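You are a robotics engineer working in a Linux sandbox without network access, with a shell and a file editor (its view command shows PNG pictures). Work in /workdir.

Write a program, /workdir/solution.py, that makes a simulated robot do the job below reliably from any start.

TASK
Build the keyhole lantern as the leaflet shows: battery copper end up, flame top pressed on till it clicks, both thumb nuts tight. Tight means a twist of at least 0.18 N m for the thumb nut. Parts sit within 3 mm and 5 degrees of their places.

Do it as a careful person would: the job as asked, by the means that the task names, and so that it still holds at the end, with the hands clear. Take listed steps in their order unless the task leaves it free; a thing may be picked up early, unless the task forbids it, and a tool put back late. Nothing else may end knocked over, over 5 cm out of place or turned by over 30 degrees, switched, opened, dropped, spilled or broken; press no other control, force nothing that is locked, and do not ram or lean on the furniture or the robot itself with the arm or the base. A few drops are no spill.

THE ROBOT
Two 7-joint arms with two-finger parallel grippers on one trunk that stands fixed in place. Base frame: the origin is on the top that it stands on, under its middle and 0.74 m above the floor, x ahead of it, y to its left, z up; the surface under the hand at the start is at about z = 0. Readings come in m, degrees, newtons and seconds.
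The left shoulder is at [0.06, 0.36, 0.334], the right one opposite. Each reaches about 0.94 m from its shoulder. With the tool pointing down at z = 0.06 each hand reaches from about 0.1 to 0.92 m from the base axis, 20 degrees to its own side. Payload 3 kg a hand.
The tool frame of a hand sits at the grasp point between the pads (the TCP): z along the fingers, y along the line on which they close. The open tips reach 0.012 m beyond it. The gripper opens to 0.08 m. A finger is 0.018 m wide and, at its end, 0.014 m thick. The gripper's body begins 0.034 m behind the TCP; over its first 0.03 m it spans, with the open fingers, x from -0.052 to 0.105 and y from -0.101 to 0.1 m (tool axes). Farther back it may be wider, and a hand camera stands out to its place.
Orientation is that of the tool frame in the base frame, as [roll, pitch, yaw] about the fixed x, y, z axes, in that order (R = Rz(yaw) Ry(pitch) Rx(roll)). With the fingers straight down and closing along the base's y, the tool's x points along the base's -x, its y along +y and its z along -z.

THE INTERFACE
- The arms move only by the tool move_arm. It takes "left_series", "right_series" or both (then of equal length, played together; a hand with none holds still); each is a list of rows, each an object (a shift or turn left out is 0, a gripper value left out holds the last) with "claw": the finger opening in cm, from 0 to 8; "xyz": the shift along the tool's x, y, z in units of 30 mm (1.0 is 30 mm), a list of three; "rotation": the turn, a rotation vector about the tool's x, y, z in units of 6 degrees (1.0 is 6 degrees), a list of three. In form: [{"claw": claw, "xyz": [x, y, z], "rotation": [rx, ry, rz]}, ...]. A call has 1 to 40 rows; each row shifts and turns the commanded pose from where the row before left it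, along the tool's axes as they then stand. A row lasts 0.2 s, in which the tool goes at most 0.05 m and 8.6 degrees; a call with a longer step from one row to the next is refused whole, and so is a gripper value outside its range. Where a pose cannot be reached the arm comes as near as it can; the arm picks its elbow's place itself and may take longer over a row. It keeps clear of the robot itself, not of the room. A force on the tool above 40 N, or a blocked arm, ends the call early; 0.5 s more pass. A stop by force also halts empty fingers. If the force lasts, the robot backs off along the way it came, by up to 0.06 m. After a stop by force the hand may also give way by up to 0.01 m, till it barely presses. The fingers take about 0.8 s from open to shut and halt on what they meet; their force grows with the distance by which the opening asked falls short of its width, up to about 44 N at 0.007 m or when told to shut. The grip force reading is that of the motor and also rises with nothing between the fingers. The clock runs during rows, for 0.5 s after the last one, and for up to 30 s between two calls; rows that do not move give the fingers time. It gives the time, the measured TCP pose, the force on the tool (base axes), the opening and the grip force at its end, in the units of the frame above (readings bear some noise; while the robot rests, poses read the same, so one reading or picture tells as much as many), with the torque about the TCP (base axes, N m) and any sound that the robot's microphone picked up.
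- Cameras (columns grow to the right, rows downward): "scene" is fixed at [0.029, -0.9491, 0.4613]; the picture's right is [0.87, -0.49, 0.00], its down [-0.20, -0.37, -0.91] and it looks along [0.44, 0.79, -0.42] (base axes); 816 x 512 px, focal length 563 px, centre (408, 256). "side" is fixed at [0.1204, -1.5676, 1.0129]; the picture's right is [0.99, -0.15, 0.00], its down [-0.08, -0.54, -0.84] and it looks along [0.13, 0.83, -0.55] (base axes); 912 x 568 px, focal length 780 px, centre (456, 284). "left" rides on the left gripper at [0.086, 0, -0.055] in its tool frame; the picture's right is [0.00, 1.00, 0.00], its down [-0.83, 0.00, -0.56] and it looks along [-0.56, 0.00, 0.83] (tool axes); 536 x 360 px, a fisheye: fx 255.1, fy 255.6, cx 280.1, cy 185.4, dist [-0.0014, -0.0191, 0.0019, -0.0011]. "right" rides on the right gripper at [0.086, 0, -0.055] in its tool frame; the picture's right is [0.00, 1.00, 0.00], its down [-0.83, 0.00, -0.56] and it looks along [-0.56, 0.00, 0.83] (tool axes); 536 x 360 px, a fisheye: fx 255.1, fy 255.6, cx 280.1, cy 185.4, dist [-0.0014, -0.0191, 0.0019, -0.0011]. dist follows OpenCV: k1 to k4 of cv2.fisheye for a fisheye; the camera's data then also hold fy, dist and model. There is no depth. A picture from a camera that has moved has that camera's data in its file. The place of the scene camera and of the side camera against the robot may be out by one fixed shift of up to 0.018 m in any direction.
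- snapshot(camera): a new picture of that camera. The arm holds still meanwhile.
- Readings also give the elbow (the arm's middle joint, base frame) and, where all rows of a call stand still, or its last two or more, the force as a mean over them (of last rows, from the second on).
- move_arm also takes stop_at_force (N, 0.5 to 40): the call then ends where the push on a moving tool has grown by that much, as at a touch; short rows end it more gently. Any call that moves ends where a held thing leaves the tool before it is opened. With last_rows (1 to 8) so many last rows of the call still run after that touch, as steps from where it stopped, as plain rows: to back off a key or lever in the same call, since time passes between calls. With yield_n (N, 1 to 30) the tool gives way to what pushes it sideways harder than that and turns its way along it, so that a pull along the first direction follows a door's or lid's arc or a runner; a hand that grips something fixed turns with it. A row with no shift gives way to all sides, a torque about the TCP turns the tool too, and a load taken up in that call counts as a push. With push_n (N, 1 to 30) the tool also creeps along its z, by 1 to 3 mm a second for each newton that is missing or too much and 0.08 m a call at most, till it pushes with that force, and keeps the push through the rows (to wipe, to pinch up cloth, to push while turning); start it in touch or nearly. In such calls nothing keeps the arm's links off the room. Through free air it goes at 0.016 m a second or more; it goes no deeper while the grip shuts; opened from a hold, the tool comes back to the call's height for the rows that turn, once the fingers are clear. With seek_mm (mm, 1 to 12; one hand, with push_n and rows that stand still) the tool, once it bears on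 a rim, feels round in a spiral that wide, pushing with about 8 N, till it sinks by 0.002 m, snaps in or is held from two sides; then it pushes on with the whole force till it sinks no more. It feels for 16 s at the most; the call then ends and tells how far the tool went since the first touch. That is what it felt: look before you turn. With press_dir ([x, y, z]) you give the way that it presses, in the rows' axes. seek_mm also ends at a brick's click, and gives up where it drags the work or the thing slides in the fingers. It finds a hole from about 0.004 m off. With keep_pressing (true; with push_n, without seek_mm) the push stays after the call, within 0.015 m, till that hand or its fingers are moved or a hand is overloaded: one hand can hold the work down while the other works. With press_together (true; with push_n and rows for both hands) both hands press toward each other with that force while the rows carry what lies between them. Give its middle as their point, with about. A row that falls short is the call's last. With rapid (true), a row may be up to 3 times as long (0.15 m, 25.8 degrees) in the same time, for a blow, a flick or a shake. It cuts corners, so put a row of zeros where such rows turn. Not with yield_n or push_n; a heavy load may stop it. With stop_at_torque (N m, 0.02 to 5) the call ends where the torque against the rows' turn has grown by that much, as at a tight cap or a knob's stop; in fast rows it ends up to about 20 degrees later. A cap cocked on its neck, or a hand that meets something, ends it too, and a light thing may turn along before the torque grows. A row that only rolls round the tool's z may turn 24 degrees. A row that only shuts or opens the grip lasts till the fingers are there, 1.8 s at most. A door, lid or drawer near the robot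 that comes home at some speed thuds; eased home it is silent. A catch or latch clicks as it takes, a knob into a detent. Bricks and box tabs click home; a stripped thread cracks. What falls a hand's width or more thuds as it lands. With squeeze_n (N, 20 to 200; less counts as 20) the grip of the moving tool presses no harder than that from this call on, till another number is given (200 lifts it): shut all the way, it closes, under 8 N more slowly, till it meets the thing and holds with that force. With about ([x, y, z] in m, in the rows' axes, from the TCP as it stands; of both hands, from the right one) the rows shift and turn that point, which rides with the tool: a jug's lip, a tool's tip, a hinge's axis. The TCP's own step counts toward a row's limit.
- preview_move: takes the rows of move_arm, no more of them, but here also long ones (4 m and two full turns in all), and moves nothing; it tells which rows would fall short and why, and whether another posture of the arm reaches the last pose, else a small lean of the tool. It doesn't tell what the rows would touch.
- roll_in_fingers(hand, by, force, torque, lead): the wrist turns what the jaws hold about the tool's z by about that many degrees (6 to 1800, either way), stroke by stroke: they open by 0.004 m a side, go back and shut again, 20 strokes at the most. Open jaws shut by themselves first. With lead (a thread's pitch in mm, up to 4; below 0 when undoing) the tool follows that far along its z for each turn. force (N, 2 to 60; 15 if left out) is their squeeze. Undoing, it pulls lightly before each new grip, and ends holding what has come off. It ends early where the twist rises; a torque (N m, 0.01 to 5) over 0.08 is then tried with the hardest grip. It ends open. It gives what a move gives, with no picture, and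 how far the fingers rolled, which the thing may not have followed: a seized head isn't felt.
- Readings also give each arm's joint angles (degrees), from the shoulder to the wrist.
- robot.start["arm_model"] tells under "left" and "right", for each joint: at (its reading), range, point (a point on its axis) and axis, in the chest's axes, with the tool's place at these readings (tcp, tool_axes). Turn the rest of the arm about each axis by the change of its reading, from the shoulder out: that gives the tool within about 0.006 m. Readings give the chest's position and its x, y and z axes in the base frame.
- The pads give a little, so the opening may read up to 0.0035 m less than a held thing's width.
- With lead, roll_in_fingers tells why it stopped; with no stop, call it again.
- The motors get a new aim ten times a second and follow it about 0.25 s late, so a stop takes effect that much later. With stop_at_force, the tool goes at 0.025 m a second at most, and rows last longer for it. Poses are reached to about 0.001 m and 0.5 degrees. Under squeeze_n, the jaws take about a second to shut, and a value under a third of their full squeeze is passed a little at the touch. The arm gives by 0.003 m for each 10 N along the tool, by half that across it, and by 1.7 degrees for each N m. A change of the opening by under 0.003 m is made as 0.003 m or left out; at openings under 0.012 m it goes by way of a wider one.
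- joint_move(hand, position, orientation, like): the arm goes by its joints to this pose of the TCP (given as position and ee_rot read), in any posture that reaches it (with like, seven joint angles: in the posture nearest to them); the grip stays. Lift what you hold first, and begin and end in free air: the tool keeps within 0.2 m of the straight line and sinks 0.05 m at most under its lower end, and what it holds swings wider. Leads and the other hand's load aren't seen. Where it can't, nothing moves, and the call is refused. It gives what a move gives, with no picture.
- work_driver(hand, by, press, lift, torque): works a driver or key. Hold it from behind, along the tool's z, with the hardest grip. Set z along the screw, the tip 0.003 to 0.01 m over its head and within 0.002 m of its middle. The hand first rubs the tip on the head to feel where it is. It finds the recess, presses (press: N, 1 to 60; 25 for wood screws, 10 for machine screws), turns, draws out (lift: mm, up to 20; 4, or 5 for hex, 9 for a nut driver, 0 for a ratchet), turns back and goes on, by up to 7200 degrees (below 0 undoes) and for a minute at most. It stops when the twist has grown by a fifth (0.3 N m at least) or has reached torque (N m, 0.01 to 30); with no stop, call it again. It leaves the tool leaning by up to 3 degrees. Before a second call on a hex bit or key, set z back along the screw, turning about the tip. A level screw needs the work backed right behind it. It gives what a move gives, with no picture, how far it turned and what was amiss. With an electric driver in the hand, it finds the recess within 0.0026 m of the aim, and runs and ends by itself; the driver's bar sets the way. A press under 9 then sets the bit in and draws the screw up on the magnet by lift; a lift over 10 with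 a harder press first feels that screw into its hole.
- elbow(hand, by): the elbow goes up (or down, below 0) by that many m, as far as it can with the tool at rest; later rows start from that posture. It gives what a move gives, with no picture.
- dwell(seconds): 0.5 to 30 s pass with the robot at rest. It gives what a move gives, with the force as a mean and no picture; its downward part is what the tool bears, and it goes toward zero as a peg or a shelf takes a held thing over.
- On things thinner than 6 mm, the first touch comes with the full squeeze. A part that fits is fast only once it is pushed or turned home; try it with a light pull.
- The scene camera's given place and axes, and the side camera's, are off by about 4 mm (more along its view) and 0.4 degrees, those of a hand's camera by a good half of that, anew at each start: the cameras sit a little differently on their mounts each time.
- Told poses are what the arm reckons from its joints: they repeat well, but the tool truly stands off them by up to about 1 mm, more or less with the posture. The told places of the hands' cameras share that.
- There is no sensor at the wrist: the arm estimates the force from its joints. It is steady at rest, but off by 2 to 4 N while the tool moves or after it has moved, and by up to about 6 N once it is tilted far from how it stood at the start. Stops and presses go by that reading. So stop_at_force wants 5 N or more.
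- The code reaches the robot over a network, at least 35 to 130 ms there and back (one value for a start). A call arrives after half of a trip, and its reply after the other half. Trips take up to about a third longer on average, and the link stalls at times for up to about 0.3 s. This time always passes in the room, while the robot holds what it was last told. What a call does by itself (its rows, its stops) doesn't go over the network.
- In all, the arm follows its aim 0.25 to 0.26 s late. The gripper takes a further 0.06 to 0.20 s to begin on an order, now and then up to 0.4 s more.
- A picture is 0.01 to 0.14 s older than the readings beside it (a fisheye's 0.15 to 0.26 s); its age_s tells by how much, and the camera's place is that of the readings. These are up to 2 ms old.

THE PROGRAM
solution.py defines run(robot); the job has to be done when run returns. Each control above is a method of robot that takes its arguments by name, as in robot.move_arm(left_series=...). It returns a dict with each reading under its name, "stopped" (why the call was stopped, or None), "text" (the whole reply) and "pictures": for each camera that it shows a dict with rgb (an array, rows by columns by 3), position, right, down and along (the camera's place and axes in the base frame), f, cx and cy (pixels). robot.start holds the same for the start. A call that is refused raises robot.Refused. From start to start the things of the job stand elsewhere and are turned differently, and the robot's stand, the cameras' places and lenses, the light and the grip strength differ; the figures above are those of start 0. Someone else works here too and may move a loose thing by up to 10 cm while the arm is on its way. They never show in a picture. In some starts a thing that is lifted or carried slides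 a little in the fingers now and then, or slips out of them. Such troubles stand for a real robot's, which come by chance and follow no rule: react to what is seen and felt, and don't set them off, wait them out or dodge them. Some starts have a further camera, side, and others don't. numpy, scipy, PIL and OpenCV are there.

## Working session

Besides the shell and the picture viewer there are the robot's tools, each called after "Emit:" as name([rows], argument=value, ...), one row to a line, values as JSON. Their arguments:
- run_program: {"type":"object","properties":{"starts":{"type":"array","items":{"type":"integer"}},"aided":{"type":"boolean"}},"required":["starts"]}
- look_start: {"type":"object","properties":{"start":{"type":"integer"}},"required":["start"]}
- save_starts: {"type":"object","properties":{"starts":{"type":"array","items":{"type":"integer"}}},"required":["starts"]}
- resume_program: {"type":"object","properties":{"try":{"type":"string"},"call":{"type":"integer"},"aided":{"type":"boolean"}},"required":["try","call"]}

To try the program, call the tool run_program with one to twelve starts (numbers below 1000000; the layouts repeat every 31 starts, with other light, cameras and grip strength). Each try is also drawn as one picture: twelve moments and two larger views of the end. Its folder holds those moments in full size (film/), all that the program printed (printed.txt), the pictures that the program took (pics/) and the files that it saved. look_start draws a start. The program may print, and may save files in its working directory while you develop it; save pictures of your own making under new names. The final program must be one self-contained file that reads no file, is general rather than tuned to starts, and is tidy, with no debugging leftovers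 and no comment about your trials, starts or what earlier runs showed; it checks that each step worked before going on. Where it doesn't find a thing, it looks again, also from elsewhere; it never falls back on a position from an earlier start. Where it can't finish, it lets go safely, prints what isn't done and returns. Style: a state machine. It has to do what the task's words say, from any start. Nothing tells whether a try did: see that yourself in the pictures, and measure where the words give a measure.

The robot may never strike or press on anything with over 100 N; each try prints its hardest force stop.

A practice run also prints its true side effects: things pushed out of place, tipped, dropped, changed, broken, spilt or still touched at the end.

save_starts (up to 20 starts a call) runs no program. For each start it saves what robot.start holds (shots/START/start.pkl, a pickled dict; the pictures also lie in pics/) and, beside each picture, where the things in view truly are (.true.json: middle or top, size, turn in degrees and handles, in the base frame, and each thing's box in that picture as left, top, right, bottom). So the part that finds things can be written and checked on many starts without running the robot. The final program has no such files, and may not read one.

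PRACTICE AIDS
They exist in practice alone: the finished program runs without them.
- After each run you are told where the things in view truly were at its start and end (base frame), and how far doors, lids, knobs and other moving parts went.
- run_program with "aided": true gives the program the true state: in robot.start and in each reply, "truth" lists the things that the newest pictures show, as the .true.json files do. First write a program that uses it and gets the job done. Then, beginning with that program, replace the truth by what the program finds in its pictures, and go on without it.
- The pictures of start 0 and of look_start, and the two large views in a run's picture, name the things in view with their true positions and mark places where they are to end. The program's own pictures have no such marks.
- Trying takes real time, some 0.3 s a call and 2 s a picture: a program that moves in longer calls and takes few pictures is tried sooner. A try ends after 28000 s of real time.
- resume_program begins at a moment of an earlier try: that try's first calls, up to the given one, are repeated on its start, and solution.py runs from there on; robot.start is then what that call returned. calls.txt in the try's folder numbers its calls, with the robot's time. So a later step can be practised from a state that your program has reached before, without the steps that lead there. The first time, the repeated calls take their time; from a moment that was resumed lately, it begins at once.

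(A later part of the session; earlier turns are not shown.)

```bash
cd /workdir && cat src/30_vision.py src/35_search.py src/38_world.py
```

```text
# ---------------------------------------------------------------- pictures

# Each colour as log(red / green), log(blue / green) and log(green), against the bench top: means, then spreads.
COLOURS = {
    'amber': ((0.58, -0.65, -0.2), (0.2, 0.45, 0.7)),
    'black': ((0.05, -0.03, -1.0), (0.1, 0.1, 0.4)),
    'brass': ((0.29, -0.6, 0.1), (0.08, 0.28, 0.7)),
    'copper': ((0.45, -0.35, -0.1), (0.14, 0.25, 0.7)),
    'dark wood': ((0.45, -0.24, -0.7), (0.09, 0.1, 0.5)),
    'grey wood': ((0.28, -0.15, -0.2), (0.05, 0.07, 0.55)),
    'pale wood': ((0.28, -0.24, 0.1), (0.055, 0.1, 0.6)),
    'red': ((0.71, 0.0, -0.3), (0.15, 0.08, 0.5)),
    'red wood': ((0.41, -0.1, -0.15), (0.08, 0.07, 0.45)),
    'steel': ((0.12, 0.12, 0.45), (0.045, 0.065, 0.6)),
    'tan wood': ((0.35, -0.23, 0.1), (0.065, 0.08, 0.5)),
    'wax': ((0.16, -0.04, 0.3), (0.05, 0.07, 0.6)),
}


def tint(rgb):
    red, green, blue = np.moveaxis(np.log(np.maximum(rgb, 0) + 4), -1, 0)
    return np.stack([red - green, blue - green, green], axis=-1)


def likeness(tints, colour):
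    mean, deviation = np.array(COLOURS[colour], np.float32)
    return 1 / (1 + (np.square((tints - mean) / deviation).sum(axis=-1) / 6) ** 3)


def told_pose(picture):
    axes = np.array([picture['right'], picture['down'], picture['along']], float).T
    return pose(picture['position'], Rotation.from_matrix(axes).as_matrix())


class Camera:
    """What is learnt of a camera: where it truly sits against its told place, and how it shows the bench top."""

    def __init__(self):
        self.mount = np.eye(4)
        self.bench_tint = np.zeros(3, np.float32)

    def align(self, views):
        """Finds the mount from where the pictures show the fingers."""
        found = []
        for offset in itertools.product((-2, 0, 2), (-2, 0, 2), (-4, 0, 4)):
            self.mount = np.eye(4)
            unknown = Unknown(self, 'mount', MOUNTING)
            unknown.move(np.array([*offset, 0, 0, 0]) * MM)
            fit([], views, [], [unknown], (6, 3, 2), fingers=True)
            found.append((sum(edge_support(view.hand, [view], []) for view in views), self.mount))
        self.mount = max(found, key=lambda pair: pair[0])[1]

    def balance(self, views):
        spots = np.array(list(itertools.product(np.arange(0.1, 0.5, 0.01), np.arange(-0.5, 0.5, 0.01), [0.0])))
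        tints = np.vstack([tint(view.sample(view.rgb, view.project(spots[view.sees(spots, [])]))) for view in views])
        self.bench_tint = np.median(tints[tints[:, 0] < np.percentile(tints[:, 0], 50)], axis=0)


class View:
    """One picture, with what is needed to find edges and colours in it."""

    def __init__(self, picture, camera, tool=None, opening=OPEN):
        self.told = told_pose(picture)
        self.camera = camera
        self.tool = tool
        self.hand = None if tool is None else Thing(jaws_shape(round(opening, 4)), tool)
        self.drift = np.eye(4)
        self.focal = np.array([picture['f'], picture.get('fy', picture['f'])])
        self.centre = np.array([picture['cx'], picture['cy']])
        self.lens = np.array(picture['dist']) if picture.get('model') == 'fisheye' else None
        self.rgb = np.asarray(picture['rgb'], np.float32)
        mixing = np.array([[0.35, 0.45, 0.2], [0.8, -0.8, 0.0], [0.25, 0.25, -0.5]], np.float32)
        self.smooth = cv2.GaussianBlur(self.rgb @ mixing.T, (0, 0), 0.7)
        self.slopes = [cv2.Scharr(self.smooth, -1, dx, 1 - dx, scale=1 / 32) for dx in (1, 0)]
        self.light = cv2.GaussianBlur(self.smooth[..., 0], (0, 0), 2.0)
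        self.grain = float(np.median(np.linalg.norm(self.slopes[0], axis=2)[self.light > 15]))

    @property
    def pose(self):
        return self.told @ self.camera.mount @ self.drift

    def project(self, points):
        local = transform(inverse(self.pose), points)
        if self.lens is None:
            return local[..., :2] / np.maximum(local[..., 2:], 1e-6) * self.focal + self.centre
        radius = np.hypot(local[..., 0], local[..., 1]) + 1e-12
        angle = np.arctan2(radius, local[..., 2])
        bent = angle * np.polyval([*self.lens[::-1], 1.0], np.minimum(angle, 1.5) ** 2)
        return local[..., :2] * (bent / radius)[..., None] * self.focal + self.centre

    def inside(self, pixels, border=4):
        height, width = self.light.shape
        within = np.all((pixels > border) & (pixels < [width - border, height - border]), axis=-1)
        if self.lens is not None:
            within &= np.linalg.norm((pixels - self.centre) / self.focal, axis=-1) < LENS_CIRCLE
        return within

    def sees(self, points, things, own=None):
        """Which of the points lie in the picture and are hidden neither by the things nor by the hand."""
        eye = self.pose[:3, 3]
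        seen = self.inside(self.project(points))
        for thing in [*things, self.hand]:
            if thing is not None and seen.any():
                grown = -0.25 * MM if thing is own else 1.0 * MM if thing is self.hand else 0.0
                seen[seen] = ~thing.hides(eye, points[seen], grown)
        return seen

    @staticmethod
    def sample(image, pixels, how=cv2.INTER_LINEAR):
        flat = pixels.reshape(-1, 2).astype(np.float32)
        padded = np.pad(flat, ((0, -len(flat) % 512), (0, 0))).reshape(-1, 512, 2)
        values = cv2.remap(image, padded, None, how, borderMode=cv2.BORDER_REPLICATE)
        return values.reshape(-1, *image.shape[2:])[:len(flat)].reshape(*pixels.shape[:-1], *image.shape[2:])

    def contrast(self, pixels, normals):
        """How plainly an edge runs through the pixels, square to the normals; 1 is just plain."""
        across, down = (self.sample(slope, pixels, cv2.INTER_CUBIC) for slope in self.slopes)
        step = np.linalg.norm(across * normals[..., :1] + down * normals[..., 1:], axis=-1)
        slant = np.linalg.norm(down * normals[..., :1] - across * normals[..., 1:], axis=-1)
        return np.sqrt(np.maximum(step ** 2 - slant ** 2, 0))

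    def tints(self, pixels):
        return tint(self.sample(self.rgb, pixels)) - self.camera.bench_tint

    def plain(self, pixels):
        return 1.5 * self.grain + 0.015 * self.sample(self.light, pixels)


# ---------------------------------------------------------------- fitting shapes to edges

class Trace:
    """The edges of one thing in one view, each with the picture's edges that lie near it."""

    def __init__(self, thing, view, scene, reach):
        self.thing, self.view = thing, view
        eye = view.pose[:3, 3]
        outline = thing.shape.outline(transform(inverse(thing.pose), eye))
        points = transform(thing.pose, outline[:, :3])
        tangents = outline[:, 3:] @ thing.pose[:3, :3].T
        others = [other for other in scene if other is not thing]
        self.shown = view.sees(points, [thing, *others], own=thing)
        self.shown &= np.abs((unit(points - eye) * tangents).sum(axis=1)) < 0.975
        self.local = outline[self.shown, :3]
        if not len(self):
            return
        self.pixels = view.project(points[self.shown])
        along = unit(view.project(points[self.shown] + MM * tangents[self.shown]) - self.pixels)
        self.normals = along[:, ::-1] * [1, -1]
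        steps = np.arange(-reach - 1, reach + 1.1, 0.5)
        line = self.pixels[:, None] + steps[None, :, None] * self.normals[:, None]
        profile = np.mean([view.contrast(line + side * along[:, None], self.normals[:, None])
                           for side in (-1, 0, 1)], axis=0) / view.plain(self.pixels)[:, None]
        before, peak, after = profile[:, :-2], profile[:, 1:-1], profile[:, 2:]
        bend = np.minimum(before - 2 * peak + after, -1e-6)
        self.places = steps[1:-1] + np.clip(0.25 * (before - after) / bend, -0.25, 0.25)
        self.strengths = np.where((peak >= before) & (peak > after) & (peak > 0.7), peak, 0)

    def __len__(self):
        return len(self.local)

    def misses(self, width):
        """Each point's distance in pixels from its likeliest edge, and the trust that edge earns."""
        points = transform(self.thing.pose, self.local)
        moved = ((self.view.project(points) - self.pixels) * self.normals).sum(axis=1)
        apart = self.places - moved[:, None]
        best = np.argmax(self.strengths ** 0.7 * np.exp(-0.5 * (apart / width) ** 2), axis=1)
        rows = np.arange(len(best))
        strength = self.strengths[rows, best] ** 2
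        return apart[rows, best], strength / (strength + 2.0)

    def leverage(self, frame):
        """Pixels that each point moves across its edge for a twist of the thing in the given frame."""
        points = transform(self.thing.pose, self.local)
        here = self.view.project(points)
        slope = np.stack([((self.view.project(points + 1e-5 * axis) - here) * self.normals).sum(axis=1) / 1e-5
                          for axis in frame[:3, :3].T], axis=1)
        return np.hstack([slope, np.cross(transform(inverse(frame), points), slope)])


def spread(millimetres, degrees):
    """How far a pose may be off: along and about its three axes."""
    return np.concatenate([np.ones(3) * millimetres * MM, np.radians(np.ones(3) * degrees)])


MOUNTING = spread((1.2, 1.2, 2.4), 0.25)


@dataclass
class Unknown:
    """A pose to be fitted: an attribute of its owner, free by `spread` in the axes of `frame`."""
    owner: object
    attribute: str
    spread: np.ndarray
    frame: np.ndarray = field(default_factory=lambda: np.eye(4))

    def __post_init__(self):
        self.start = getattr(self.owner, self.attribute).copy()
        self.twist = np.zeros(6)

    def move(self, step):
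        self.twist = self.twist + step
        setattr(self.owner, self.attribute, nudged(self.start @ self.frame, self.twist) @ inverse(self.frame))

    def leverage(self, trace):
        if self.owner is trace.thing:
            return trace.leverage(trace.thing.pose @ self.frame)
        if self.owner is trace.view or self.owner is trace.view.camera:
            return -trace.leverage(trace.view.pose)
        return np.zeros((len(trace), 6))


def fit(things, views, scene, unknowns, reaches=(6, 3, 2), fingers=False):
    """Moves the unknowns till the edges of the things, and of the fingers if asked, lie on the pictures' edges."""
    stiffness = np.concatenate([unknown.spread for unknown in unknowns]) ** -2
    for reach in reaches:
        traces = [trace for view in views for thing in [*things, *[view.hand] * fingers]
                  if len(trace := Trace(thing, view, scene, reach))]
        if not traces:
            return
        levers = np.vstack([np.hstack([unknown.leverage(trace) for unknown in unknowns]) for trace in traces])
        for width in reach * np.array([0.8, 0.6, 0.45, 0.4]):
            misses, trust = np.hstack([trace.misses(width) for trace in traces])
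            weights = trust / (1 + (misses / (0.6 * width)) ** 2) ** 2
            twists = np.concatenate([unknown.twist for unknown in unknowns])
            step = np.linalg.solve(levers.T @ (levers * weights[:, None]) + np.diag(stiffness),
                                   levers.T @ (weights * misses) - stiffness * twists)
            for unknown, part in zip(unknowns, step.reshape(-1, 6)):
                unknown.move(part)


def edge_support(thing, views, scene):
    """The share of the thing's edges in view that the pictures bear out; less where little of it is in view."""
    traces = [trace for view in views if len(trace := Trace(thing, view, scene, 2))]
    if not traces:
        return 0.0
    misses, trust = np.hstack([trace.misses(1.0) for trace in traces])
    enough = min(0.15 * len(views), 0.8) * len(thing.shape.edges)
    return float(np.sum(trust * np.exp(-0.5 * (misses / 0.8) ** 2)) / max(len(trust), enough))


def grip_support(part, view, scene):
    """Like edge_support, with each edge counting by how far it would move if the part slid between the pads."""
    trace = Trace(part, view, scene, 2)
    if not len(trace):
        return 0.0
    misses, trust = trace.misses(1.0)
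    weights = np.linalg.norm(trace.leverage(view.tool)[:, [0, 2, 4]] * [1, 1, 20], axis=1)
    return float(np.average(trust * np.exp(-0.5 * misses ** 2), weights=weights))


def seen_grip(shape, grip, view, scene):
    """How a held part lies in the fingers: as it did, unless the view plainly shows it slid down or turned."""
    def score(part):
        along, _, down, _, tilt, _ = np.abs(twist_between(frame, part.pose @ inverse(hold)))
        return grip_support(part, view, scene) - 0.08 - 0.04 * along / MM - 0.005 * down / MM - 0.015 * np.degrees(tilt)

    pads = view.tool[:3, 1]
    frame = pose(view.tool[:3, 3], unit(np.array([np.cross(pads, UP), pads, UP - pads * pads[2]])).T)
    hold = inverse(frame) @ view.tool @ grip
    found = [(grip_support(Thing(shape, view.tool @ grip), view, scene), grip)]
    for down, tilt in itertools.product((-3, 0, 3, 6, 9, 12, 15), (0, -3, 3, -6, 6, -10, 10)):
        part = Thing(shape, frame @ shift(z=-down * MM) @ turn('y', tilt) @ hold)
        fit([part], [view], scene, [Unknown(part, 'pose', spread((0.2, 0.03, 2), (0.03, 1, 0.03)), inverse(hold))], (5, 3, 2))
        found.append((score(part), inverse(view.tool) @ part.pose))
    dbg('   held', round(found[0][0], 2), *[f'{s:.2f} {tw(inverse(frame) @ view.tool @ g @ inverse(hold))[::2]}' for s, g in sorted(found[1:], key=lambda p: -p[0])[:1]])
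    return max(found, key=lambda pair: pair[0])[1]


def colour_support(thing, views, scene):
    """How well the pictures show the thing's colours where they should be."""
    local, names = thing.shape.paint
    points, scores = transform(thing.pose, local), []
    seen = [view.sees(points, [thing, *(other for other in scene if other is not thing)], own=thing) for view in views]
    for name in set(names):
        tints = np.vstack([view.tints(view.project(points[shown & (names == name)]))
                           for view, shown in zip(views, seen) if (shown & (names == name)).any()] or [np.zeros((0, 3))])
        if len(tints):
            scores.append(likeness(tints, name).mean())
    return float(np.mean(scores)) if scores else 0.0


# ---------------------------------------------------------------- finding things anywhere on the bench

class Overhead:
    """The views laid over level planes, where an edge or a colour adds up only at its true height."""

    CELL, STEP, DIRECTIONS = 2.5 * MM, 4 * MM, 12

    def __init__(self, views):
        self.views = views
        self.xs, self.ys = np.arange(-32, 288) * self.CELL, np.arange(-288, 288) * self.CELL
        self.edges = {}

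    def blend(self, level, measure):
        """The mean over the views of a measure of their pixels at one height; views from straight above count most."""
        coarse = [axis.reshape(-1, 4).mean(axis=1) for axis in (self.xs, self.ys)]
        points = np.stack(np.meshgrid(*coarse, indexing='ij'), axis=-1)
        points = np.dstack([points, np.full(points.shape[:2], level * self.STEP)])
        total, weights = 0, 1e-3
        for view in self.views:
            weight = view.sees(points, []) * np.maximum(unit(view.pose[:3, 3] - points)[..., 2], 0) ** 4
            weight, pixels = (cv2.resize(array.astype(np.float32), None, fx=4, fy=4) for array in (weight, view.project(points)))
            total, weights = total + weight * measure(view, pixels), weights + weight
        return total / weights

    @staticmethod
    def doubled_slopes(view, pixels):
        """Each cell's edge as a complex number: twice the angle across it, and its plainness up to 1."""
        flat = view.sample(view.smooth, pixels)
        along_x, along_y = (cv2.Scharr(flat, -1, dy, 1 - dy, scale=1 / 32) for dy in (0, 1))
        doubled = np.square(along_x + 1j * along_y).sum(axis=2)
        return doubled / (np.abs(doubled) + (2 * view.grain + 0.03 * flat[..., 0]) ** 2)

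    def response(self, level, cue):
        """How well each cell shows a colour, given by name, or an edge, given by the number of its direction."""
        if isinstance(cue, str):
            return self.blend(level, lambda view, pixels: likeness(view.tints(pixels), cue))
        if level not in self.edges:
            self.edges[level] = self.blend(level, self.doubled_slopes)
        along = -np.exp(-2j * np.pi * cue / self.DIRECTIONS)
        return cv2.dilate(np.maximum((self.edges[level] * along).real, 0).astype(np.float32), np.ones((2, 2), np.uint8))

    @staticmethod
    def top_view(thing):
        """A few of the level edges, and of the coloured points, that show from straight above."""
        eye = np.array([0.001, 0.002, 50.0])
        outline = thing.shape.outline(transform(inverse(thing.pose), eye))
        points, tangents = transform(thing.pose, outline[:, :3]), outline[:, 3:] @ thing.pose[:3, :3].T
        shown = ~thing.hides(eye, points + UP * MM, 0.1 * MM) | ~thing.hides(eye, points + 4 * UP * MM, 0.1 * MM)
        shown &= (np.abs(tangents[:, 2]) < 0.8) & (points[:, 2] < 0.16)
        edges = list(zip(points[shown], np.arctan2(tangents[shown, 1], tangents[shown, 0])))
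        local, names = thing.shape.paint
        points = transform(thing.pose, local)
        shown = ~thing.hides(eye, points + UP * MM, 0.1 * MM)
        colours = list(zip(points[shown], names[shown].tolist()))
        return [[cues[i] for i in np.unique(np.linspace(0, len(cues), count, endpoint=False).astype(int))] if cues else []
                for cues, count in ((edges, 70), (colours, 25))]

    def places(self, thing, yaws, count, allowed):
        """The likeliest poses of a thing that rests as it does now, but shifted from the origin and turned."""
        edges, colours = self.top_view(thing)
        responses = {}

        def mean(cues, spin):
            total = np.zeros((len(self.xs), len(self.ys)), np.float32)
            for point, cue in cues:
                if not isinstance(cue, str):
                    cue = round((cue + np.radians(heading(spin[:3, 0]))) / np.pi * self.DIRECTIONS) % self.DIRECTIONS
                key = round(point[2] / self.STEP), cue
                if key not in responses:
                    responses[key] = self.response(*key)
                offsets = np.round(transform(spin, point)[:2] / self.CELL).astype(int)
                here, there = (tuple(slice(max(n, 0), min(n, 0) or None) for n in sign * offsets) for sign in (-1, 1))
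                total[here] += responses[key][there]
            return total / len(cues) if cues else 1.0

        best, best_yaw = np.zeros((2, len(self.xs), len(self.ys)), np.float32)
        for yaw in yaws:
            score = mean(edges, turn('z', yaw)) * mean(colours, turn('z', yaw))
            best_yaw[score > best] = yaw
            best = np.maximum(best, score)
        peaks = np.argwhere((best == ndimage.maximum_filter(best, 9)) & (best > 0.02))
        peaks = sorted(peaks, key=lambda peak: -best[tuple(peak)])
        poses = (shift(self.xs[row], self.ys[column]) @ turn('z', best_yaw[row, column]) @ thing.pose for row, column in peaks)
        return list(itertools.islice(filter(allowed, poses), count))


# ---------------------------------------------------------------- what stands where

RESTING = spread((5, 5, 0.3), (0.05, 0.05, 3))
LEAFLET = Shape(box((-2, 60), 425, (0, 306)))


def resting(thing, freedom=RESTING):
    """The thing's pose as an unknown that is free along the bench's axes, however the thing lies."""
    return Unknown(thing, 'pose', freedom, pose(rotation=thing.pose[:3, :3].T))


def merit(thing, views, scene):
    """How well the views bear the thing out: from about 0.4 up it is there, under 0.3 it is not."""
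    return edge_support(thing, views, scene) * min(1.0, colour_support(thing, views, scene) / 0.65)


class World:
    """What the robot believes to stand on the bench."""

    SURE = 0.4

    def __init__(self):
        self.stand = Thing(stand_shape(), np.eye(4))
        self.bench = self.base = None
        self.loose = []
        self.built = {}

    @property
    def lantern(self):
        return [self.base, *self.built.values()] if self.base else []

    @property
    def things(self):
        return [self.stand, *self.lantern, *self.loose]

    @property
    def walls(self):
        """The wall and the leaflet; until they are seen, the nearest that they could be."""
        poses = [self.bench.pose] if self.bench else [turn('z', yaw) @ shift(0.48) for yaw in (-16, 16)]
        return [Thing(shape, where @ tilt) for where in poses
                for shape, tilt in ((BENCH.shape, np.eye(4)), (LEAFLET, turn('y', 29)))]

    def missing(self, kind):
        return kind.count - sum(thing.kind is kind for thing in self.things)

    def on_bench(self, where, margin=0.0):
        x, y, _ = transform(inverse(self.bench.pose), where[:3, 3])
        return -0.62 + margin < x < 0.19 - margin and abs(y) < 0.64 - margin

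    def is_free(self, thing):
        """Whether it takes up no room that is known to be taken."""
        cores = transform(thing.pose, thing.shape.core)
        return all(np.mean(other.gap(cores) < 0) < 0.25 for other in self.things[1:])

    def candidates(self, kind, stances, overhead):
        """The likeliest places on the bench for a thing of the kind, in any of the stances."""
        for stance in stances:
            points = transform(stance, kind.shape.skin)
            model = Thing(kind.shape, shift(*-points[:, :2].mean(axis=0), -points[:, 2].min()) @ stance)
            period = 360 if lean(stance) > 1 else 360 / kind.symmetry if kind.symmetry else 1
            yaws = np.arange(0, period, min(12.0, 0.5 / np.ptp(points[:, :2], axis=0).max()))
            yield from overhead.places(model, yaws, 4, lambda where: self.on_bench(where) and self.is_free(replace(model, pose=where)))

    def best_of(self, kind, poses, views):
        """The thing that the views bear out best, fitted from each of the poses, and its merit."""
        found = []
        for where in poses:
            thing = Thing(kind.shape, where, kind)
            fit([thing], views, self.things, [resting(thing)], (4, 3, 2))
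            if self.is_free(thing):
                found.append((thing, merit(thing, views, self.things)))
        return max(found, key=lambda pair: pair[1], default=(None, 0.0))

    def search(self, kind, overhead):
        """Looks all over the bench for one more thing of the kind, standing or else fallen."""
        for stances in ([np.eye(4)] * kind.stands, kind.fallen):
            thing, score = self.best_of(kind, self.candidates(kind, stances, overhead), overhead.views)
            dbg('search', kind.name, round(score, 2), thing and show(thing.pose))
            if score > self.SURE:
                return thing
        return None

    def find_fixtures(self, overhead):
        """Finds the bench by its leaflet, and the base on it; they also show how the cameras are mounted."""
        views = overhead.views
        poses = overhead.places(Thing(BENCH.shape, np.eye(4)), np.arange(-30, 30, 0.75), 3, lambda where: where[0, 3] > 0.3)
        benches = [Thing(BENCH.shape, where, BENCH) for where in poses]
        for bench in benches:
            fit([bench], views, [], [resting(bench)], (8, 4, 2))
        self.bench = max(benches, key=lambda bench: edge_support(bench, views, []), default=None)
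        if self.bench:
            self.base, _ = self.best_of(BASE, self.candidates(BASE, [np.eye(4)], overhead), views)
        if self.base:
            self.adjust(views)
            dbg('fixtures', show(self.bench.pose), edge_support(self.bench, views, []), show(self.base.pose), merit(self.base, views, []))
        if not self.base or min(edge_support(self.bench, views, []), merit(self.base, views, [])) < 0.3:
            self.bench = self.base = None

    def find_rack(self, overhead):
        """Finds the rack along with the posts and panels in it, which hide much of it."""
        def stocked(where):
            rack = Thing(RACK.shape, where, RACK)
            parts = [Thing(kind.shape, where @ slot, kind) for kind, slot in RACK_SLOTS if self.missing(kind)]
            fit([rack], views, self.things + parts, [resting(rack)], (4, 3, 2))
            for part in parts:
                part.pose = rack.pose @ inverse(where) @ part.pose
            scores = [merit(thing, views, self.things + [rack, *parts]) for thing in (rack, *parts)]
            dbg('rack', show(rack.pose), np.round(scores, 2))
            return sorted(zip(scores, (rack, *parts)), key=lambda pair: -pair[0])

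        views = overhead.views
        poses = [twin for where in itertools.islice(self.candidates(RACK, [np.eye(4)], overhead), 2) for twin in RACK.twins(where)]
        for score, thing in max(map(stocked, poses), key=lambda pairs: sum(score for score, _ in pairs), default=[]):
            if score > 0.25 and self.missing(thing.kind):
                self.loose.append(thing)

    def adjust(self, views):
        """Fits the things and the cameras' mounts to all the views at once."""
        things = [self.bench, *self.things[1:]]
        cameras = {view.camera for view in views}
        unknowns = [Unknown(camera, 'mount', MOUNTING) for camera in cameras]
        unknowns += [resting(thing, spread((3, 3, 0.1), (0.03, 0.03, 2))) for thing in (self.bench, self.base, *self.loose)]
        fit(things, views, self.things, unknowns, (3, 2, 2), fingers=True)

    def take_stock(self, views):
        """Keeps the things that the views bear out, and looks for the others."""
        overhead = Overhead(views)
        if not self.base:
            self.find_fixtures(overhead)
        if not self.base:
            return
        self.loose = [thing for thing in self.loose if merit(thing, views, self.things) > 0.25]
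        if self.missing(RACK):
            self.find_rack(overhead)
        for kind in LOOSE_KINDS:
            while self.missing(kind) and (thing := self.search(kind, overhead)):
                self.loose.append(thing)
        self.adjust(views)

    def seat(self, step):
        """Where the step's part belongs, following the parts that take it as they truly stand."""
        seat = self.base.pose @ step.seat
        if not step.guides:
            return seat
        points = np.array([[transform(where, [0, 0, (step.place[2] + step.depth - guide.place[2]) * MM])
                            for where in (self.base.pose @ guide.seat, self.built[guide].pose)] for guide in step.guides])
        meant, found = points[:, 0], points[:, 1]
        skew = wrap(heading(found[-1] - found[0]) - heading(meant[-1] - meant[0]))
        return shift(*(found - meant).mean(axis=0)[:2]) @ seat @ turn('z', skew)
```

```bash
cd /workdir && cat src/40_arms.py src/60_planning.py
```

```text
# ---------------------------------------------------------------- the arms

class Trouble(Exception):
    """A step did not work out; the message says how."""


class Refusal(Trouble):
    """The robot would not make a move, and has not stirred."""


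class Chain:
    """The kinematics of one arm, for many postures at once (joint angles in degrees)."""

    def __init__(self, model, chest):
        self.rest = np.array(model['at'], float)
        self.limits = np.array(model['range'], float)
        self.points = transform(chest, model['point'])
        self.axes = unit(np.array(model['axis'], float)) @ chest[:3, :3].T
        self.tool = chest @ pose(model['tcp'], Rotation.from_matrix(np.array(model['tool_axes']).T).as_matrix())
        self.screws = np.zeros((7, 1, 4, 4))
        self.screws[:, 0, :3, :3] = np.cross(np.eye(3), self.axes[:, None])
        self.screws[:, 0, :3, 3] = np.cross(self.points, self.axes)
        self.shoulder = self.points[0]
        shoulder, _, upper, elbow, _, wrist, _ = self.points
        fore = self.axes[4] * np.sign(self.axes[4] @ (wrist - elbow))
        inward = -np.sign(shoulder[1]) * self.axes[5]
        knuckle = self.tool[:3, 3] - 0.207 * self.tool[:3, 2]
        balls = ([(1, shoulder + s * self.axes[1], 0.06) for s in (-0.065, 0, 0.065)]
                 + [(2, shoulder + s * (upper - shoulder), 0.06) for s in (0.25, 0.5, 0.75, 0.95)]
                 + [(3, elbow + s * self.axes[3], 0.06) for s in (-0.055, 0.055)]
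                 + [(5, wrist - back * fore + out * inward, radius) for back, out, radius in (
                     (0.36, 0, 0.06), (0.3, 0, 0.06), (0.24, 0.01, 0.06), (0.18, 0.05, 0.05), (0.12, 0.075, 0.042),
                     (0.06, 0.085, 0.042), (0, 0.08, 0.055), (0, 0.04, 0.055))]
                 + [(6, wrist, 0.054), (6, (wrist + knuckle) / 2, 0.052), (6, knuckle, 0.05)]
                 + [(7, transform(self.tool, place), 0.055) for place in (
                     (0, 0, -0.01), (0, -0.065, -0.09), (0, 0.065, -0.09), (0.07, 0, -0.075))])
        self.ball_links, self.ball_centres, self.ball_radii = (np.array(column) for column in zip(*balls))

    def links(self, joints):
        """How each link has moved from the rest posture; the first is the fixed foot."""
        angles = np.radians(np.atleast_2d(joints) - self.rest).T[..., None, None]
        steps = np.eye(4) + np.sin(angles) * self.screws + (1 - np.cos(angles)) * (self.screws @ self.screws)
        return np.stack(list(itertools.accumulate(steps, np.matmul, initial=0 * steps[0] + np.eye(4))), axis=1)

    def tools(self, joints):
        return self.links(joints)[:, 7] @ self.tool

    def balls(self, joints):
        links = self.links(joints)[:, self.ball_links]
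        return np.einsum('nbij,bj->nbi', links[..., :3, :3], self.ball_centres) + links[..., :3, 3]

    def slack(self, joints):
        """Degrees left to the nearest joint limit; the elbow's count threefold, as it works close to its end."""
        room = np.minimum(joints - self.limits[:, 0], self.limits[:, 1] - joints)
        return (room * [1, 1, 1, 3, 1, 1, 1]).min(axis=-1)

    def solve(self, targets, seeds, rounds=18, settle=0.0):
        """Postures near the seeds that reach the targets, and whether each does; settle eases the wrist and elbow."""
        joints = np.array(np.broadcast_to(seeds, (len(targets), 7)), float)
        low, high = self.limits.T
        for left in reversed(range(rounds)):
            links = self.links(joints)
            tools = links[:, 7] @ self.tool
            miss = np.hstack([(targets[:, :3, 3] - tools[:, :3, 3]) * 4, Rotation.from_matrix(
                targets[:, :3, :3] @ tools[:, :3, :3].transpose(0, 2, 1)).as_rotvec()])
            axes = (links[:, :7, :3, :3] @ self.axes[..., None])[..., 0]
            points = (links[:, :7, :3, :3] @ self.points[..., None])[..., 0] + links[:, :7, :3, 3]
            jacobian = np.concatenate([np.cross(axes, tools[:, None, :3, 3] - points) * 4, axes], axis=2)
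            wish = np.radians(np.maximum(low + 12 - joints, 0) - np.maximum(joints - high + 12, 0)) * 0.6
            wish -= settle * np.radians(joints) * [0, 0, 1, 0, 1, 0, 0]
            wish *= left > 2
            rest = miss - np.einsum('nk,nki->ni', wish, jacobian)
            gram = jacobian.transpose(0, 2, 1) @ jacobian + 0.002 * np.eye(6)
            step = wish + (jacobian @ np.linalg.solve(gram, rest[..., None]))[..., 0]
            step /= np.maximum(1, np.abs(step).max(axis=1, keepdims=True) / 0.4)
            joints = np.clip(joints + np.degrees(step), low, high)
        return joints, np.linalg.norm(miss, axis=1) < 0.006

    def postures(self, targets):
        """The easiest posture for each target, elbow up and facing it, and whether it reaches."""
        seeds = np.tile([0.0, 0.0, 0.0, 125.0, 0.0, 55.0, 0.0], (len(targets), 1))
        wrists = targets[:, :3, 3] - 0.2 * targets[:, :3, 2] - self.shoulder
        seeds[:, 0] = np.degrees(np.arctan2(wrists[:, 1], wrists[:, 0])) * np.sign(self.axes[0, 2])
        links = self.links(seeds)[:, 7]
        left = targets[:, :3, :3] @ (links @ self.tool)[:, :3, :3].transpose(0, 2, 1)
        quaternions = Rotation.from_matrix(left).as_quat()
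        roll = 2 * np.arctan2((quaternions[:, :3] * (links[:, :3, :3] @ self.axes[6])).sum(axis=1), quaternions[:, 3])
        middle = self.limits[6].mean()
        seeds[:, 6] = np.clip(middle + wrap(np.degrees(roll) - middle), *self.limits[6])
        return self.solve(targets, seeds, settle=0.3)


def glide(start, end, step=0.03, swing=7.0):
    """Poses on the straight way from start to end, no farther apart than the step and the swing."""
    spin = rotation_vector(inverse(start) @ end)
    count = int(np.ceil(max(distance(start, end) / step, np.degrees(np.linalg.norm(spin)) / swing, 1)))
    return [shift(*share * (end - start)[:3, 3]) @ nudged(start, np.concatenate([np.zeros(3), share * spin]))
            for share in np.arange(1, count + 1) / count]


class Link:
    """The line to the robot, and its latest readings."""

    def __init__(self, robot):
        self.robot = robot
        self.readings = robot.start

    def call(self, control, **arguments):
        try:
            reply = getattr(self.robot, control)(**arguments)
        except self.robot.Refused as refusal:
            raise Refusal(f'{control} was refused: {refusal}') from None
        self.readings = {**self.readings, **reply}
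        return reply


class Arm:
    """One arm with its hand and camera. Its aim is the pose last commanded, which the rows build on."""

    def __init__(self, link, side):
        self.link, self.side = link, side
        start = link.readings
        chest = pose(start['chest position'], np.array(start['chest axes'], float).T)
        self.chain = Chain(start['arm_model'][side], chest)
        self.camera = Camera()
        self.aim = self.tool
        self.outward = np.sign(self.chain.shoulder[1])
        self.berth = shift(0.15, 0.78 * self.outward, 0.38) @ hand_down(30 * self.outward)
        self.berth_posture = self.chain.postures(self.berth[None])[0][0]
        self.barred = []
        self.lens_places = []

    def is_barred(self, tool):
        """Whether the pose is much like one that the arm has failed to get to."""
        return any(distance(tool, other) < 0.02 and angle_between(tool, other) < 14 for other in self.barred)

    def reading(self, name):
        return np.array(self.link.readings[f'{self.side}_{name}'], float)

    @property
    def tool(self):
        return pose(self.reading('position'), Rotation.from_euler('xyz', self.reading('ee_rot'), degrees=True).as_matrix())

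    @property
    def joints(self):
        return self.reading('joint angles')

    @property
    def opening(self):
        return float(self.reading('width'))

    def rows(self, poses):
        twists = [twist_between(before, after) for before, after in zip([self.aim, *poses], poses)]
        return [{'xyz': (twist[:3] / 0.03).tolist(), 'rotation': (np.degrees(twist[3:]) / 6).tolist()} for twist in twists]

    def play(self, poses, opening=None, **options):
        """Runs through the poses and returns the last reply; a stop ends the run."""
        for first in range(0, len(poses), 40):
            batch = poses[first:first + 40]
            rows = self.rows(batch)
            if opening is not None:
                rows[0]['claw'] = opening * 100
            reply = self.link.call('move_arm', **{f'{self.side}_series': rows}, **options)
            self.aim = batch[-1]
            if reply['stopped'] or distance(self.aim, self.tool) > 4 * MM or angle_between(self.aim, self.tool) > 2:
                self.aim = self.tool
                break
        return reply

    def way(self, targets):
        return [between for pair in zip([self.aim, *targets], targets) for between in glide(*pair)]

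    def move(self, *targets, **options):
        """Goes straight from pose to pose, and must not be stopped."""
        if stopped := self.play(self.way(targets), **options)['stopped']:
            raise Trouble(stopped)

    def feel(self, target, force=10, pace=5 * MM):
        """Feels its way straight to the target, and tells whether it met something."""
        return bool(self.play(glide(self.aim, target, pace), stop_at_force=force)['stopped'])

    def can_play(self, targets):
        """Whether the robot says that it can go straight from pose to pose."""
        poses = self.way(targets)
        sparse = poses[::-1][::int(np.ceil(len(poses) / 40))][::-1]
        return 'fall short' not in self.link.call('preview_move', **{f'{self.side}_series': self.rows(sparse)})['text']

    def swing(self, target, like):
        """Goes to the pose by the joints, in the posture nearest to the given one."""
        reply = self.link.call('joint_move', hand=self.side, position=target[:3, 3].tolist(), like=like.tolist(),
                               orientation=Rotation.from_matrix(target[:3, :3]).as_euler('xyz', degrees=True).tolist())
        self.aim = target if distance(target, self.tool) < 4 * MM else self.tool
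        if reply['stopped']:
            raise Trouble(reply['stopped'])

    def grip(self, opening, **options):
        return self.play([self.aim], opening, **options)

    def look(self):
        self.link.call('dwell', seconds=0.5)
        picture = self.link.call('snapshot', camera=self.side)['pictures'][self.side]
        self.lens_places.append(inverse(self.tool) @ told_pose(picture))
        return View(picture, self.camera, told_pose(picture) @ inverse(mean_pose(self.lens_places)), self.opening)


# ---------------------------------------------------------------- ways for the arms

CRUISE = 0.24       # how high the lowest point of hand and load travels
STEEPEST = 61.0     # how far the fingers may lean from the upright
SHY = 22.0          # how many millimetres the arms keep from the robot of their own accord
TRUNK = (Thing(Shape(drum(22 + 2 * SHY, (60, 1000))), shift(0.015) @ turn('y', -13)),
         Thing(Shape(*(drum(132 + 2 * SHY, (0, 300), x=60, y=side * 360) for side in SIDES)), np.eye(4)))


def crowding(gap, comfort):
    """A cost that is 1 at the comfortable gap and grows fast below it."""
    return (comfort / np.maximum(gap, 1e-5)) ** 2


@dataclass
class Visit:
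    """A way down to a tool pose: from a gate high up, along the fingers to a knee, and from there straight down."""
    gate: np.ndarray
    knee: np.ndarray
    tool: np.ndarray
    twist: float = 0.0      # how far the hand turns to either side when it is there
    posture: np.ndarray = None
    cost: float = np.inf

    @classmethod
    def to(cls, tool, load, straight, twist=0.0):
        knee = raised(tool, straight)
        rise = max(CRUISE - transform(knee, np.vstack([load, [0, 0, 0.012]]))[:, 2].min(), 0.0)
        return cls(shift(*-tool[:2, 2] * min(rise, 0.15), rise) @ knee, knee, tool, twist)

    @property
    def stages(self):
        return [self.gate, self.knee, self.tool, *(self.tool @ turn('z', side * self.twist) for side in SIDES if self.twist)]


class Room:
    """What one arm has to keep clear of, with the other in a given posture."""

    def __init__(self, world, arm, other, other_posture):
        self.arm, self.chain = arm, arm.chain
        self.fixtures = [world.stand, *TRUNK, *world.walls]
        self.cloud = np.vstack([-UP, *(thing.points() for thing in world.things[1:])])
        self.tree = cKDTree(self.cloud)
        self.other_balls = other.chain.balls(other_posture)[0], other.chain.ball_radii + SHY * MM

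    def wide_gaps(self, joints, tools, points):
        """For each posture, the room that the arm and the tool's points have from the fixtures and the robot."""
        links, balls, radii = self.chain.ball_links, self.chain.balls(joints), self.chain.ball_radii
        moving, trunk = (links >= 3) & (links < 7), links <= 2
        centres = np.concatenate([balls[:, moving], points @ tools[:, :3, :3].transpose(0, 2, 1) + tools[:, None, :3, 3]], axis=1)
        sizes = np.concatenate([radii[moving], np.zeros(len(points))])
        outer = np.concatenate([links[moving] == 6, np.ones(len(points), bool)])
        gaps = np.min([fixture.gap(centres.reshape(-1, 3)) for fixture in self.fixtures], axis=0).reshape(len(tools), -1)
        others, other_radii = self.other_balls
        gaps = np.minimum(gaps, (np.linalg.norm(centres[:, :, None] - others, axis=-1) - other_radii).min(axis=-1))
        own = np.linalg.norm(centres[:, outer, None] - balls[:, None, trunk], axis=-1) - radii[trunk]
        gaps[:, outer] = np.minimum(gaps[:, outer], own.min(axis=-1))
        arm = np.minimum(self.tree.query(balls[:, moving], distance_upper_bound=0.2)[0], balls[:, moving, 2]) - radii[moving]
        return np.minimum((gaps - sizes).min(axis=1), arm.min(axis=1))

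    def hand_cost(self, tool, opening):
        """How crowded the fingers and the rest of the hand are by the things on the bench."""
        hand = hand_shape(opening)
        points = transform(inverse(tool), self.cloud[self.cloud[:, 2] > tool[2, 3] - 0.04])
        points = points[hand.bounds.gap(points) < 0.02]
        gaps = np.array([solid.gap(points).min(initial=0.05) for solid in hand.solids])
        height = transform(tool, hand.hull[hand.hull[:, 2] < -0.03])[:, 2].min()
        return crowding(gaps[:FINGER_SOLIDS].min(), 3 * MM) + crowding(min(gaps[FINGER_SOLIDS:].min(), height), 5 * MM)

    def best_visit(self, visits, opening, load, limit=np.inf):
        """The least crowded of the visits, with its posture and cost filled in."""
        hull = hand_shape(opening).hull
        joints, reached = self.chain.postures(np.array([visit.gate for visit in visits]))
        gates, costs = joints, np.zeros(len(visits))
        for tools in np.array([visit.stages for visit in visits]).swapaxes(0, 1):
            joints, there = self.chain.solve(tools, joints, rounds=7)
            reached &= there
            costs = np.maximum(costs, crowding(self.wide_gaps(joints, tools, hull), 20 * MM) + crowding(self.chain.slack(joints), 10.0))
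        reached &= [not self.arm.is_barred(visit.tool) for visit in visits]
        best = replace(visits[0], cost=np.inf)
        for index in np.argsort(costs):
            if reached[index] and costs[index] < min(best.cost, limit):
                visit = visits[index]
                cost = costs[index] + self.hand_cost(visit.tool, opening)
                if cost < min(best.cost, limit) and lean(visit.tool) < 175:
                    cost = max(cost, *(costs[index] + self.hand_cost(raised(visit.tool, up), opening) for up in (0.02, 0.04, 0.06)))
                    swept = np.vstack([transform(tool, np.vstack([load, hull])) for tool in glide(visit.knee, visit.gate, 0.02)])
                    cost += crowding(self.tree.query(swept, distance_upper_bound=0.1)[0].min(), 10 * MM)
                if cost < min(best.cost, limit):
                    best = replace(visit, posture=gates[index], cost=cost)
        return best

    def route_cost(self, postures, points):
        joints = np.vstack([np.linspace(before, after, 2 + int(np.abs(after - before).max() / 4))
                            for before, after in zip(postures, postures[1:])])
        tools = self.chain.tools(joints)
        swept = np.vstack([transform(tool, points) for tool in tools])
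        low = min(self.tree.query(swept, distance_upper_bound=0.1)[0].min(), swept[:, 2].min() - 0.1)
        effort = np.abs(np.diff(postures, axis=0)).max(axis=1).sum() / 200 + 0.3 * len(postures)
        return effort + crowding(low, 30 * MM) + crowding(self.wide_gaps(joints, tools, points).min(), 30 * MM)

    def legs(self, start, end):
        """The joints' way from start to end, cut up till the tool keeps near a straight line on each leg."""
        places = self.chain.tools(np.linspace(start, end, 9))[:, :3, 3]
        bulge = np.linalg.norm(places - np.linspace(places[0], places[-1], 9), axis=1).max()
        if bulge < 0.09 and places[:, 2].min() > min(places[0, 2], places[-1, 2]) - 0.025:
            return [end]
        return self.legs(start, (start + end) / 2) + self.legs((start + end) / 2, end)

    def route(self, start, end, points):
        """The postures by which the arm gets from start to end through free air."""
        ends = np.array([start, end])
        lifted, _ = self.chain.solve(raised(self.chain.tools(ends), 0.12), ends)
        hubs = [shift(x, y * self.arm.outward, 0.48) @ hand_down(0) for x, y in ((0.34, 0.1), (0.33, 0.4))]
        hubs, _ = self.chain.postures(np.array(hubs))
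        hubs[:, 6] = ends[:, 6].mean()
        options = [[start, *via, end] for via in ([], lifted[:1], lifted[1:], lifted, hubs[:1], hubs[1:])]
        options += [[start, lifted[0], hub, lifted[1], end] for hub in hubs]
        costs = []
        for option in options:
            costs.append(self.route_cost(np.array(option), points))
            if costs[-1] < 3:
                break
        dbg('   route', np.round(costs, 1))
        if min(costs) > 100:
            raise Trouble('no free way for the arm')
        postures = options[np.argmin(costs)]
        return [leg for pair in zip(postures, postures[1:]) for leg in self.legs(*pair)]


# ---------------------------------------------------------------- how to take a part to its place

@dataclass
class Plan:
    arm: Arm
    part: Thing
    grip: np.ndarray    # the part's pose in the tool's frame, once the fingers have closed
    pick: Visit
    goal: Step          # its step, or a stop on the bench on the way there
    seat: np.ndarray
    cost: float
    place: Visit = None


def open_for(kind, margin):
    return min(OPEN, (kind.width + 2 * margin) * MM)


def grasps(part):
    """For each way to hold the part, upright ones first: how awkward it is, and the tool poses with the grips they give."""
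    kind, twins = part.kind, part.kind.twins(part.pose)
    slants = sorted(itertools.product(range(-135, 136, 15), kind.rolls), key=lambda slant: np.hypot(slant[0], 4 * slant[1]))
    for (pitch, roll), (rank, (x, z)), facing in itertools.product(slants, enumerate(kind.holds), kind.facings):
        hold, options = shift(x * MM, 0, z * MM) @ hand_down(facing, pitch), []
        for twin in twins:
            tool = twin @ hold
            if abs(tool[2, 1]) < 0.12 and lean(tool) > 180 - STEEPEST:
                tips = transform(tool, [(-9 * MM, 0, 12 * MM), (9 * MM, 0, 12 * MM)])[:, 2].min()
                tool = raised(tool, max(tool[2, 3] - 12 * MM, 1.5 * MM) - tips)
                options.append((tool @ turn('x', roll), inverse(tool) @ twin))
        if options:
            yield (pitch / 20) ** 2 + (roll / 5) ** 2 + 0.2 * rank, options


def placing(room, kind, grip, seat, goal, limit=np.inf):
    """The best visit for bringing a part in the given grip to its seat."""
    load = transform(grip, kind.shape.hull)
    tools = [raised(twin, goal.short * MM) @ inverse(grip) for twin in kind.twins(seat)]
    if goal.twist:
        tools = [tool for tool in tools if lean(tool) > 172 and abs(tool[:3, 1] @ seat[:3, 1]) > 0.99]
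    straight = (goal.depth + goal.hover - goal.short) * MM + 0.02
    steepest = 32 if goal.depth and kind.stands else STEEPEST
    visits = [Visit.to(tool, load, straight, goal.twist) for tool in tools if lean(tool) > 180 - steepest]
    return room.best_visit(visits, open_for(kind, 4), load, limit) if visits else Visit(None, None, None)


def cheapest_plan(rooms, part, goal, seat, limit):
    """The best plan under the limit for taking the part to the seat; with no goal, only for taking it up."""
    best = None
    for (awkward, options), room in itertools.product(grasps(part), rooms):
        if awkward > limit or np.linalg.norm(part.pose[:3, 3] - room.chain.shoulder) > 0.92:
            continue
        tool, grip = options[0]
        load = transform(grip, part.kind.shape.hull)
        visits = [Visit.to(option, load, max(0.06, tool[2, 3] + 0.03)) for option, _ in options]
        pick = room.best_visit(visits, open_for(part.kind, 6), load, limit - awkward)
        cost = awkward + pick.cost
        grip = next(grip for tool, grip in options if tool is pick.tool)
        if goal and cost < limit:
            cost += placing(room, part.kind, grip, seat, goal, limit - cost).cost
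        if cost < limit:
            best, limit = Plan(room.arm, part, grip, pick, goal, seat, cost), cost
    return best


class Planner:
    """Chooses the next part to move, the arm for it and the grasp."""

    LIMIT = 60.0        # no plan may cost more
    DETOUR = 8.0        # the cost of standing a part on a clear spot on its way

    def __init__(self, world, arms):
        self.world, self.arms = world, arms

    def rooms(self, world):
        return [Room(world, arm, other, other.berth_posture) for arm, other in (self.arms, self.arms[::-1])]

    def clear_spots(self, part):
        """The few places on the bench, in easy reach, with most room around them."""
        others = np.vstack([thing.points() for thing in [*self.world.things, self.world.walls[1]] if thing is not part])
        spots = np.array(list(itertools.product(np.arange(0.18, 0.6, 0.02), np.arange(-0.58, 0.59, 0.02))))
        reach = np.min([np.linalg.norm(spots - arm.chain.shoulder[:2], axis=1) for arm in self.arms], axis=0)
        spots = spots[(reach > 0.32) & [self.world.on_bench(shift(*spot), 0.1) for spot in spots]]
        room = cKDTree(others[:, :2]).query(spots)[0] - np.linalg.norm(part.shape.bounds.half[:2])
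        room = np.minimum(room, 0.11) - 0.03 * np.linalg.norm(spots - part.pose[:2, 3], axis=1)
        chosen = []
        for spot in spots[np.argsort(-room)][:np.count_nonzero(room > 0)]:
            if len(chosen) < 3 and all(np.linalg.norm(spot - other) > 0.06 for other in chosen):
                chosen.append(spot)
        return [shift(*spot) for spot in chosen]

    def detour(self, rooms, part, limit):
        """The best plan for standing the part on a clear spot."""
        best = None
        for spot in self.clear_spots(part) if part.kind.stands and limit > 0 else []:
            if plan := cheapest_plan(rooms, part, Step('clear spot', part.kind, None, 0), spot, limit):
                best, limit = plan, plan.cost - 1.5
        return best

    def rescue(self, rooms, step):
        """A plan for moving out a part that the step would shut in, if there is one."""
        ahead = copy(self.world)
        ahead.built = {**self.world.built, step: Thing(step.kind.shape, self.world.seat(step))}
        later = self.rooms(ahead)
        for part in self.world.loose:
            if part.kind.holds and part.kind is not step.kind and distance(part.pose, ahead.base.pose) < 0.25:
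                if cheapest_plan(later, part, None, None, 3.0):
                    continue
                now = cheapest_plan(rooms, part, None, None, self.LIMIT)
                if now and not cheapest_plan(later, part, None, None, now.cost + 3) and (plan := self.detour(rooms, part, now.cost + 10)):
                    return plan
        return None

    def next_plan(self, step):
        rooms = self.rooms(self.world)
        if plan := self.rescue(rooms, step):
            return plan
        best, limit = None, self.LIMIT
        parts = [thing for thing in self.world.loose if thing.kind is step.kind]
        for part in parts:
            if plan := cheapest_plan(rooms, part, step, self.world.seat(step), limit):
                best, limit = plan, plan.cost - 0.5
        for part in parts:
            if plan := self.detour(rooms, part, limit - self.DETOUR):
                best, limit = plan, plan.cost + self.DETOUR
        return best
```

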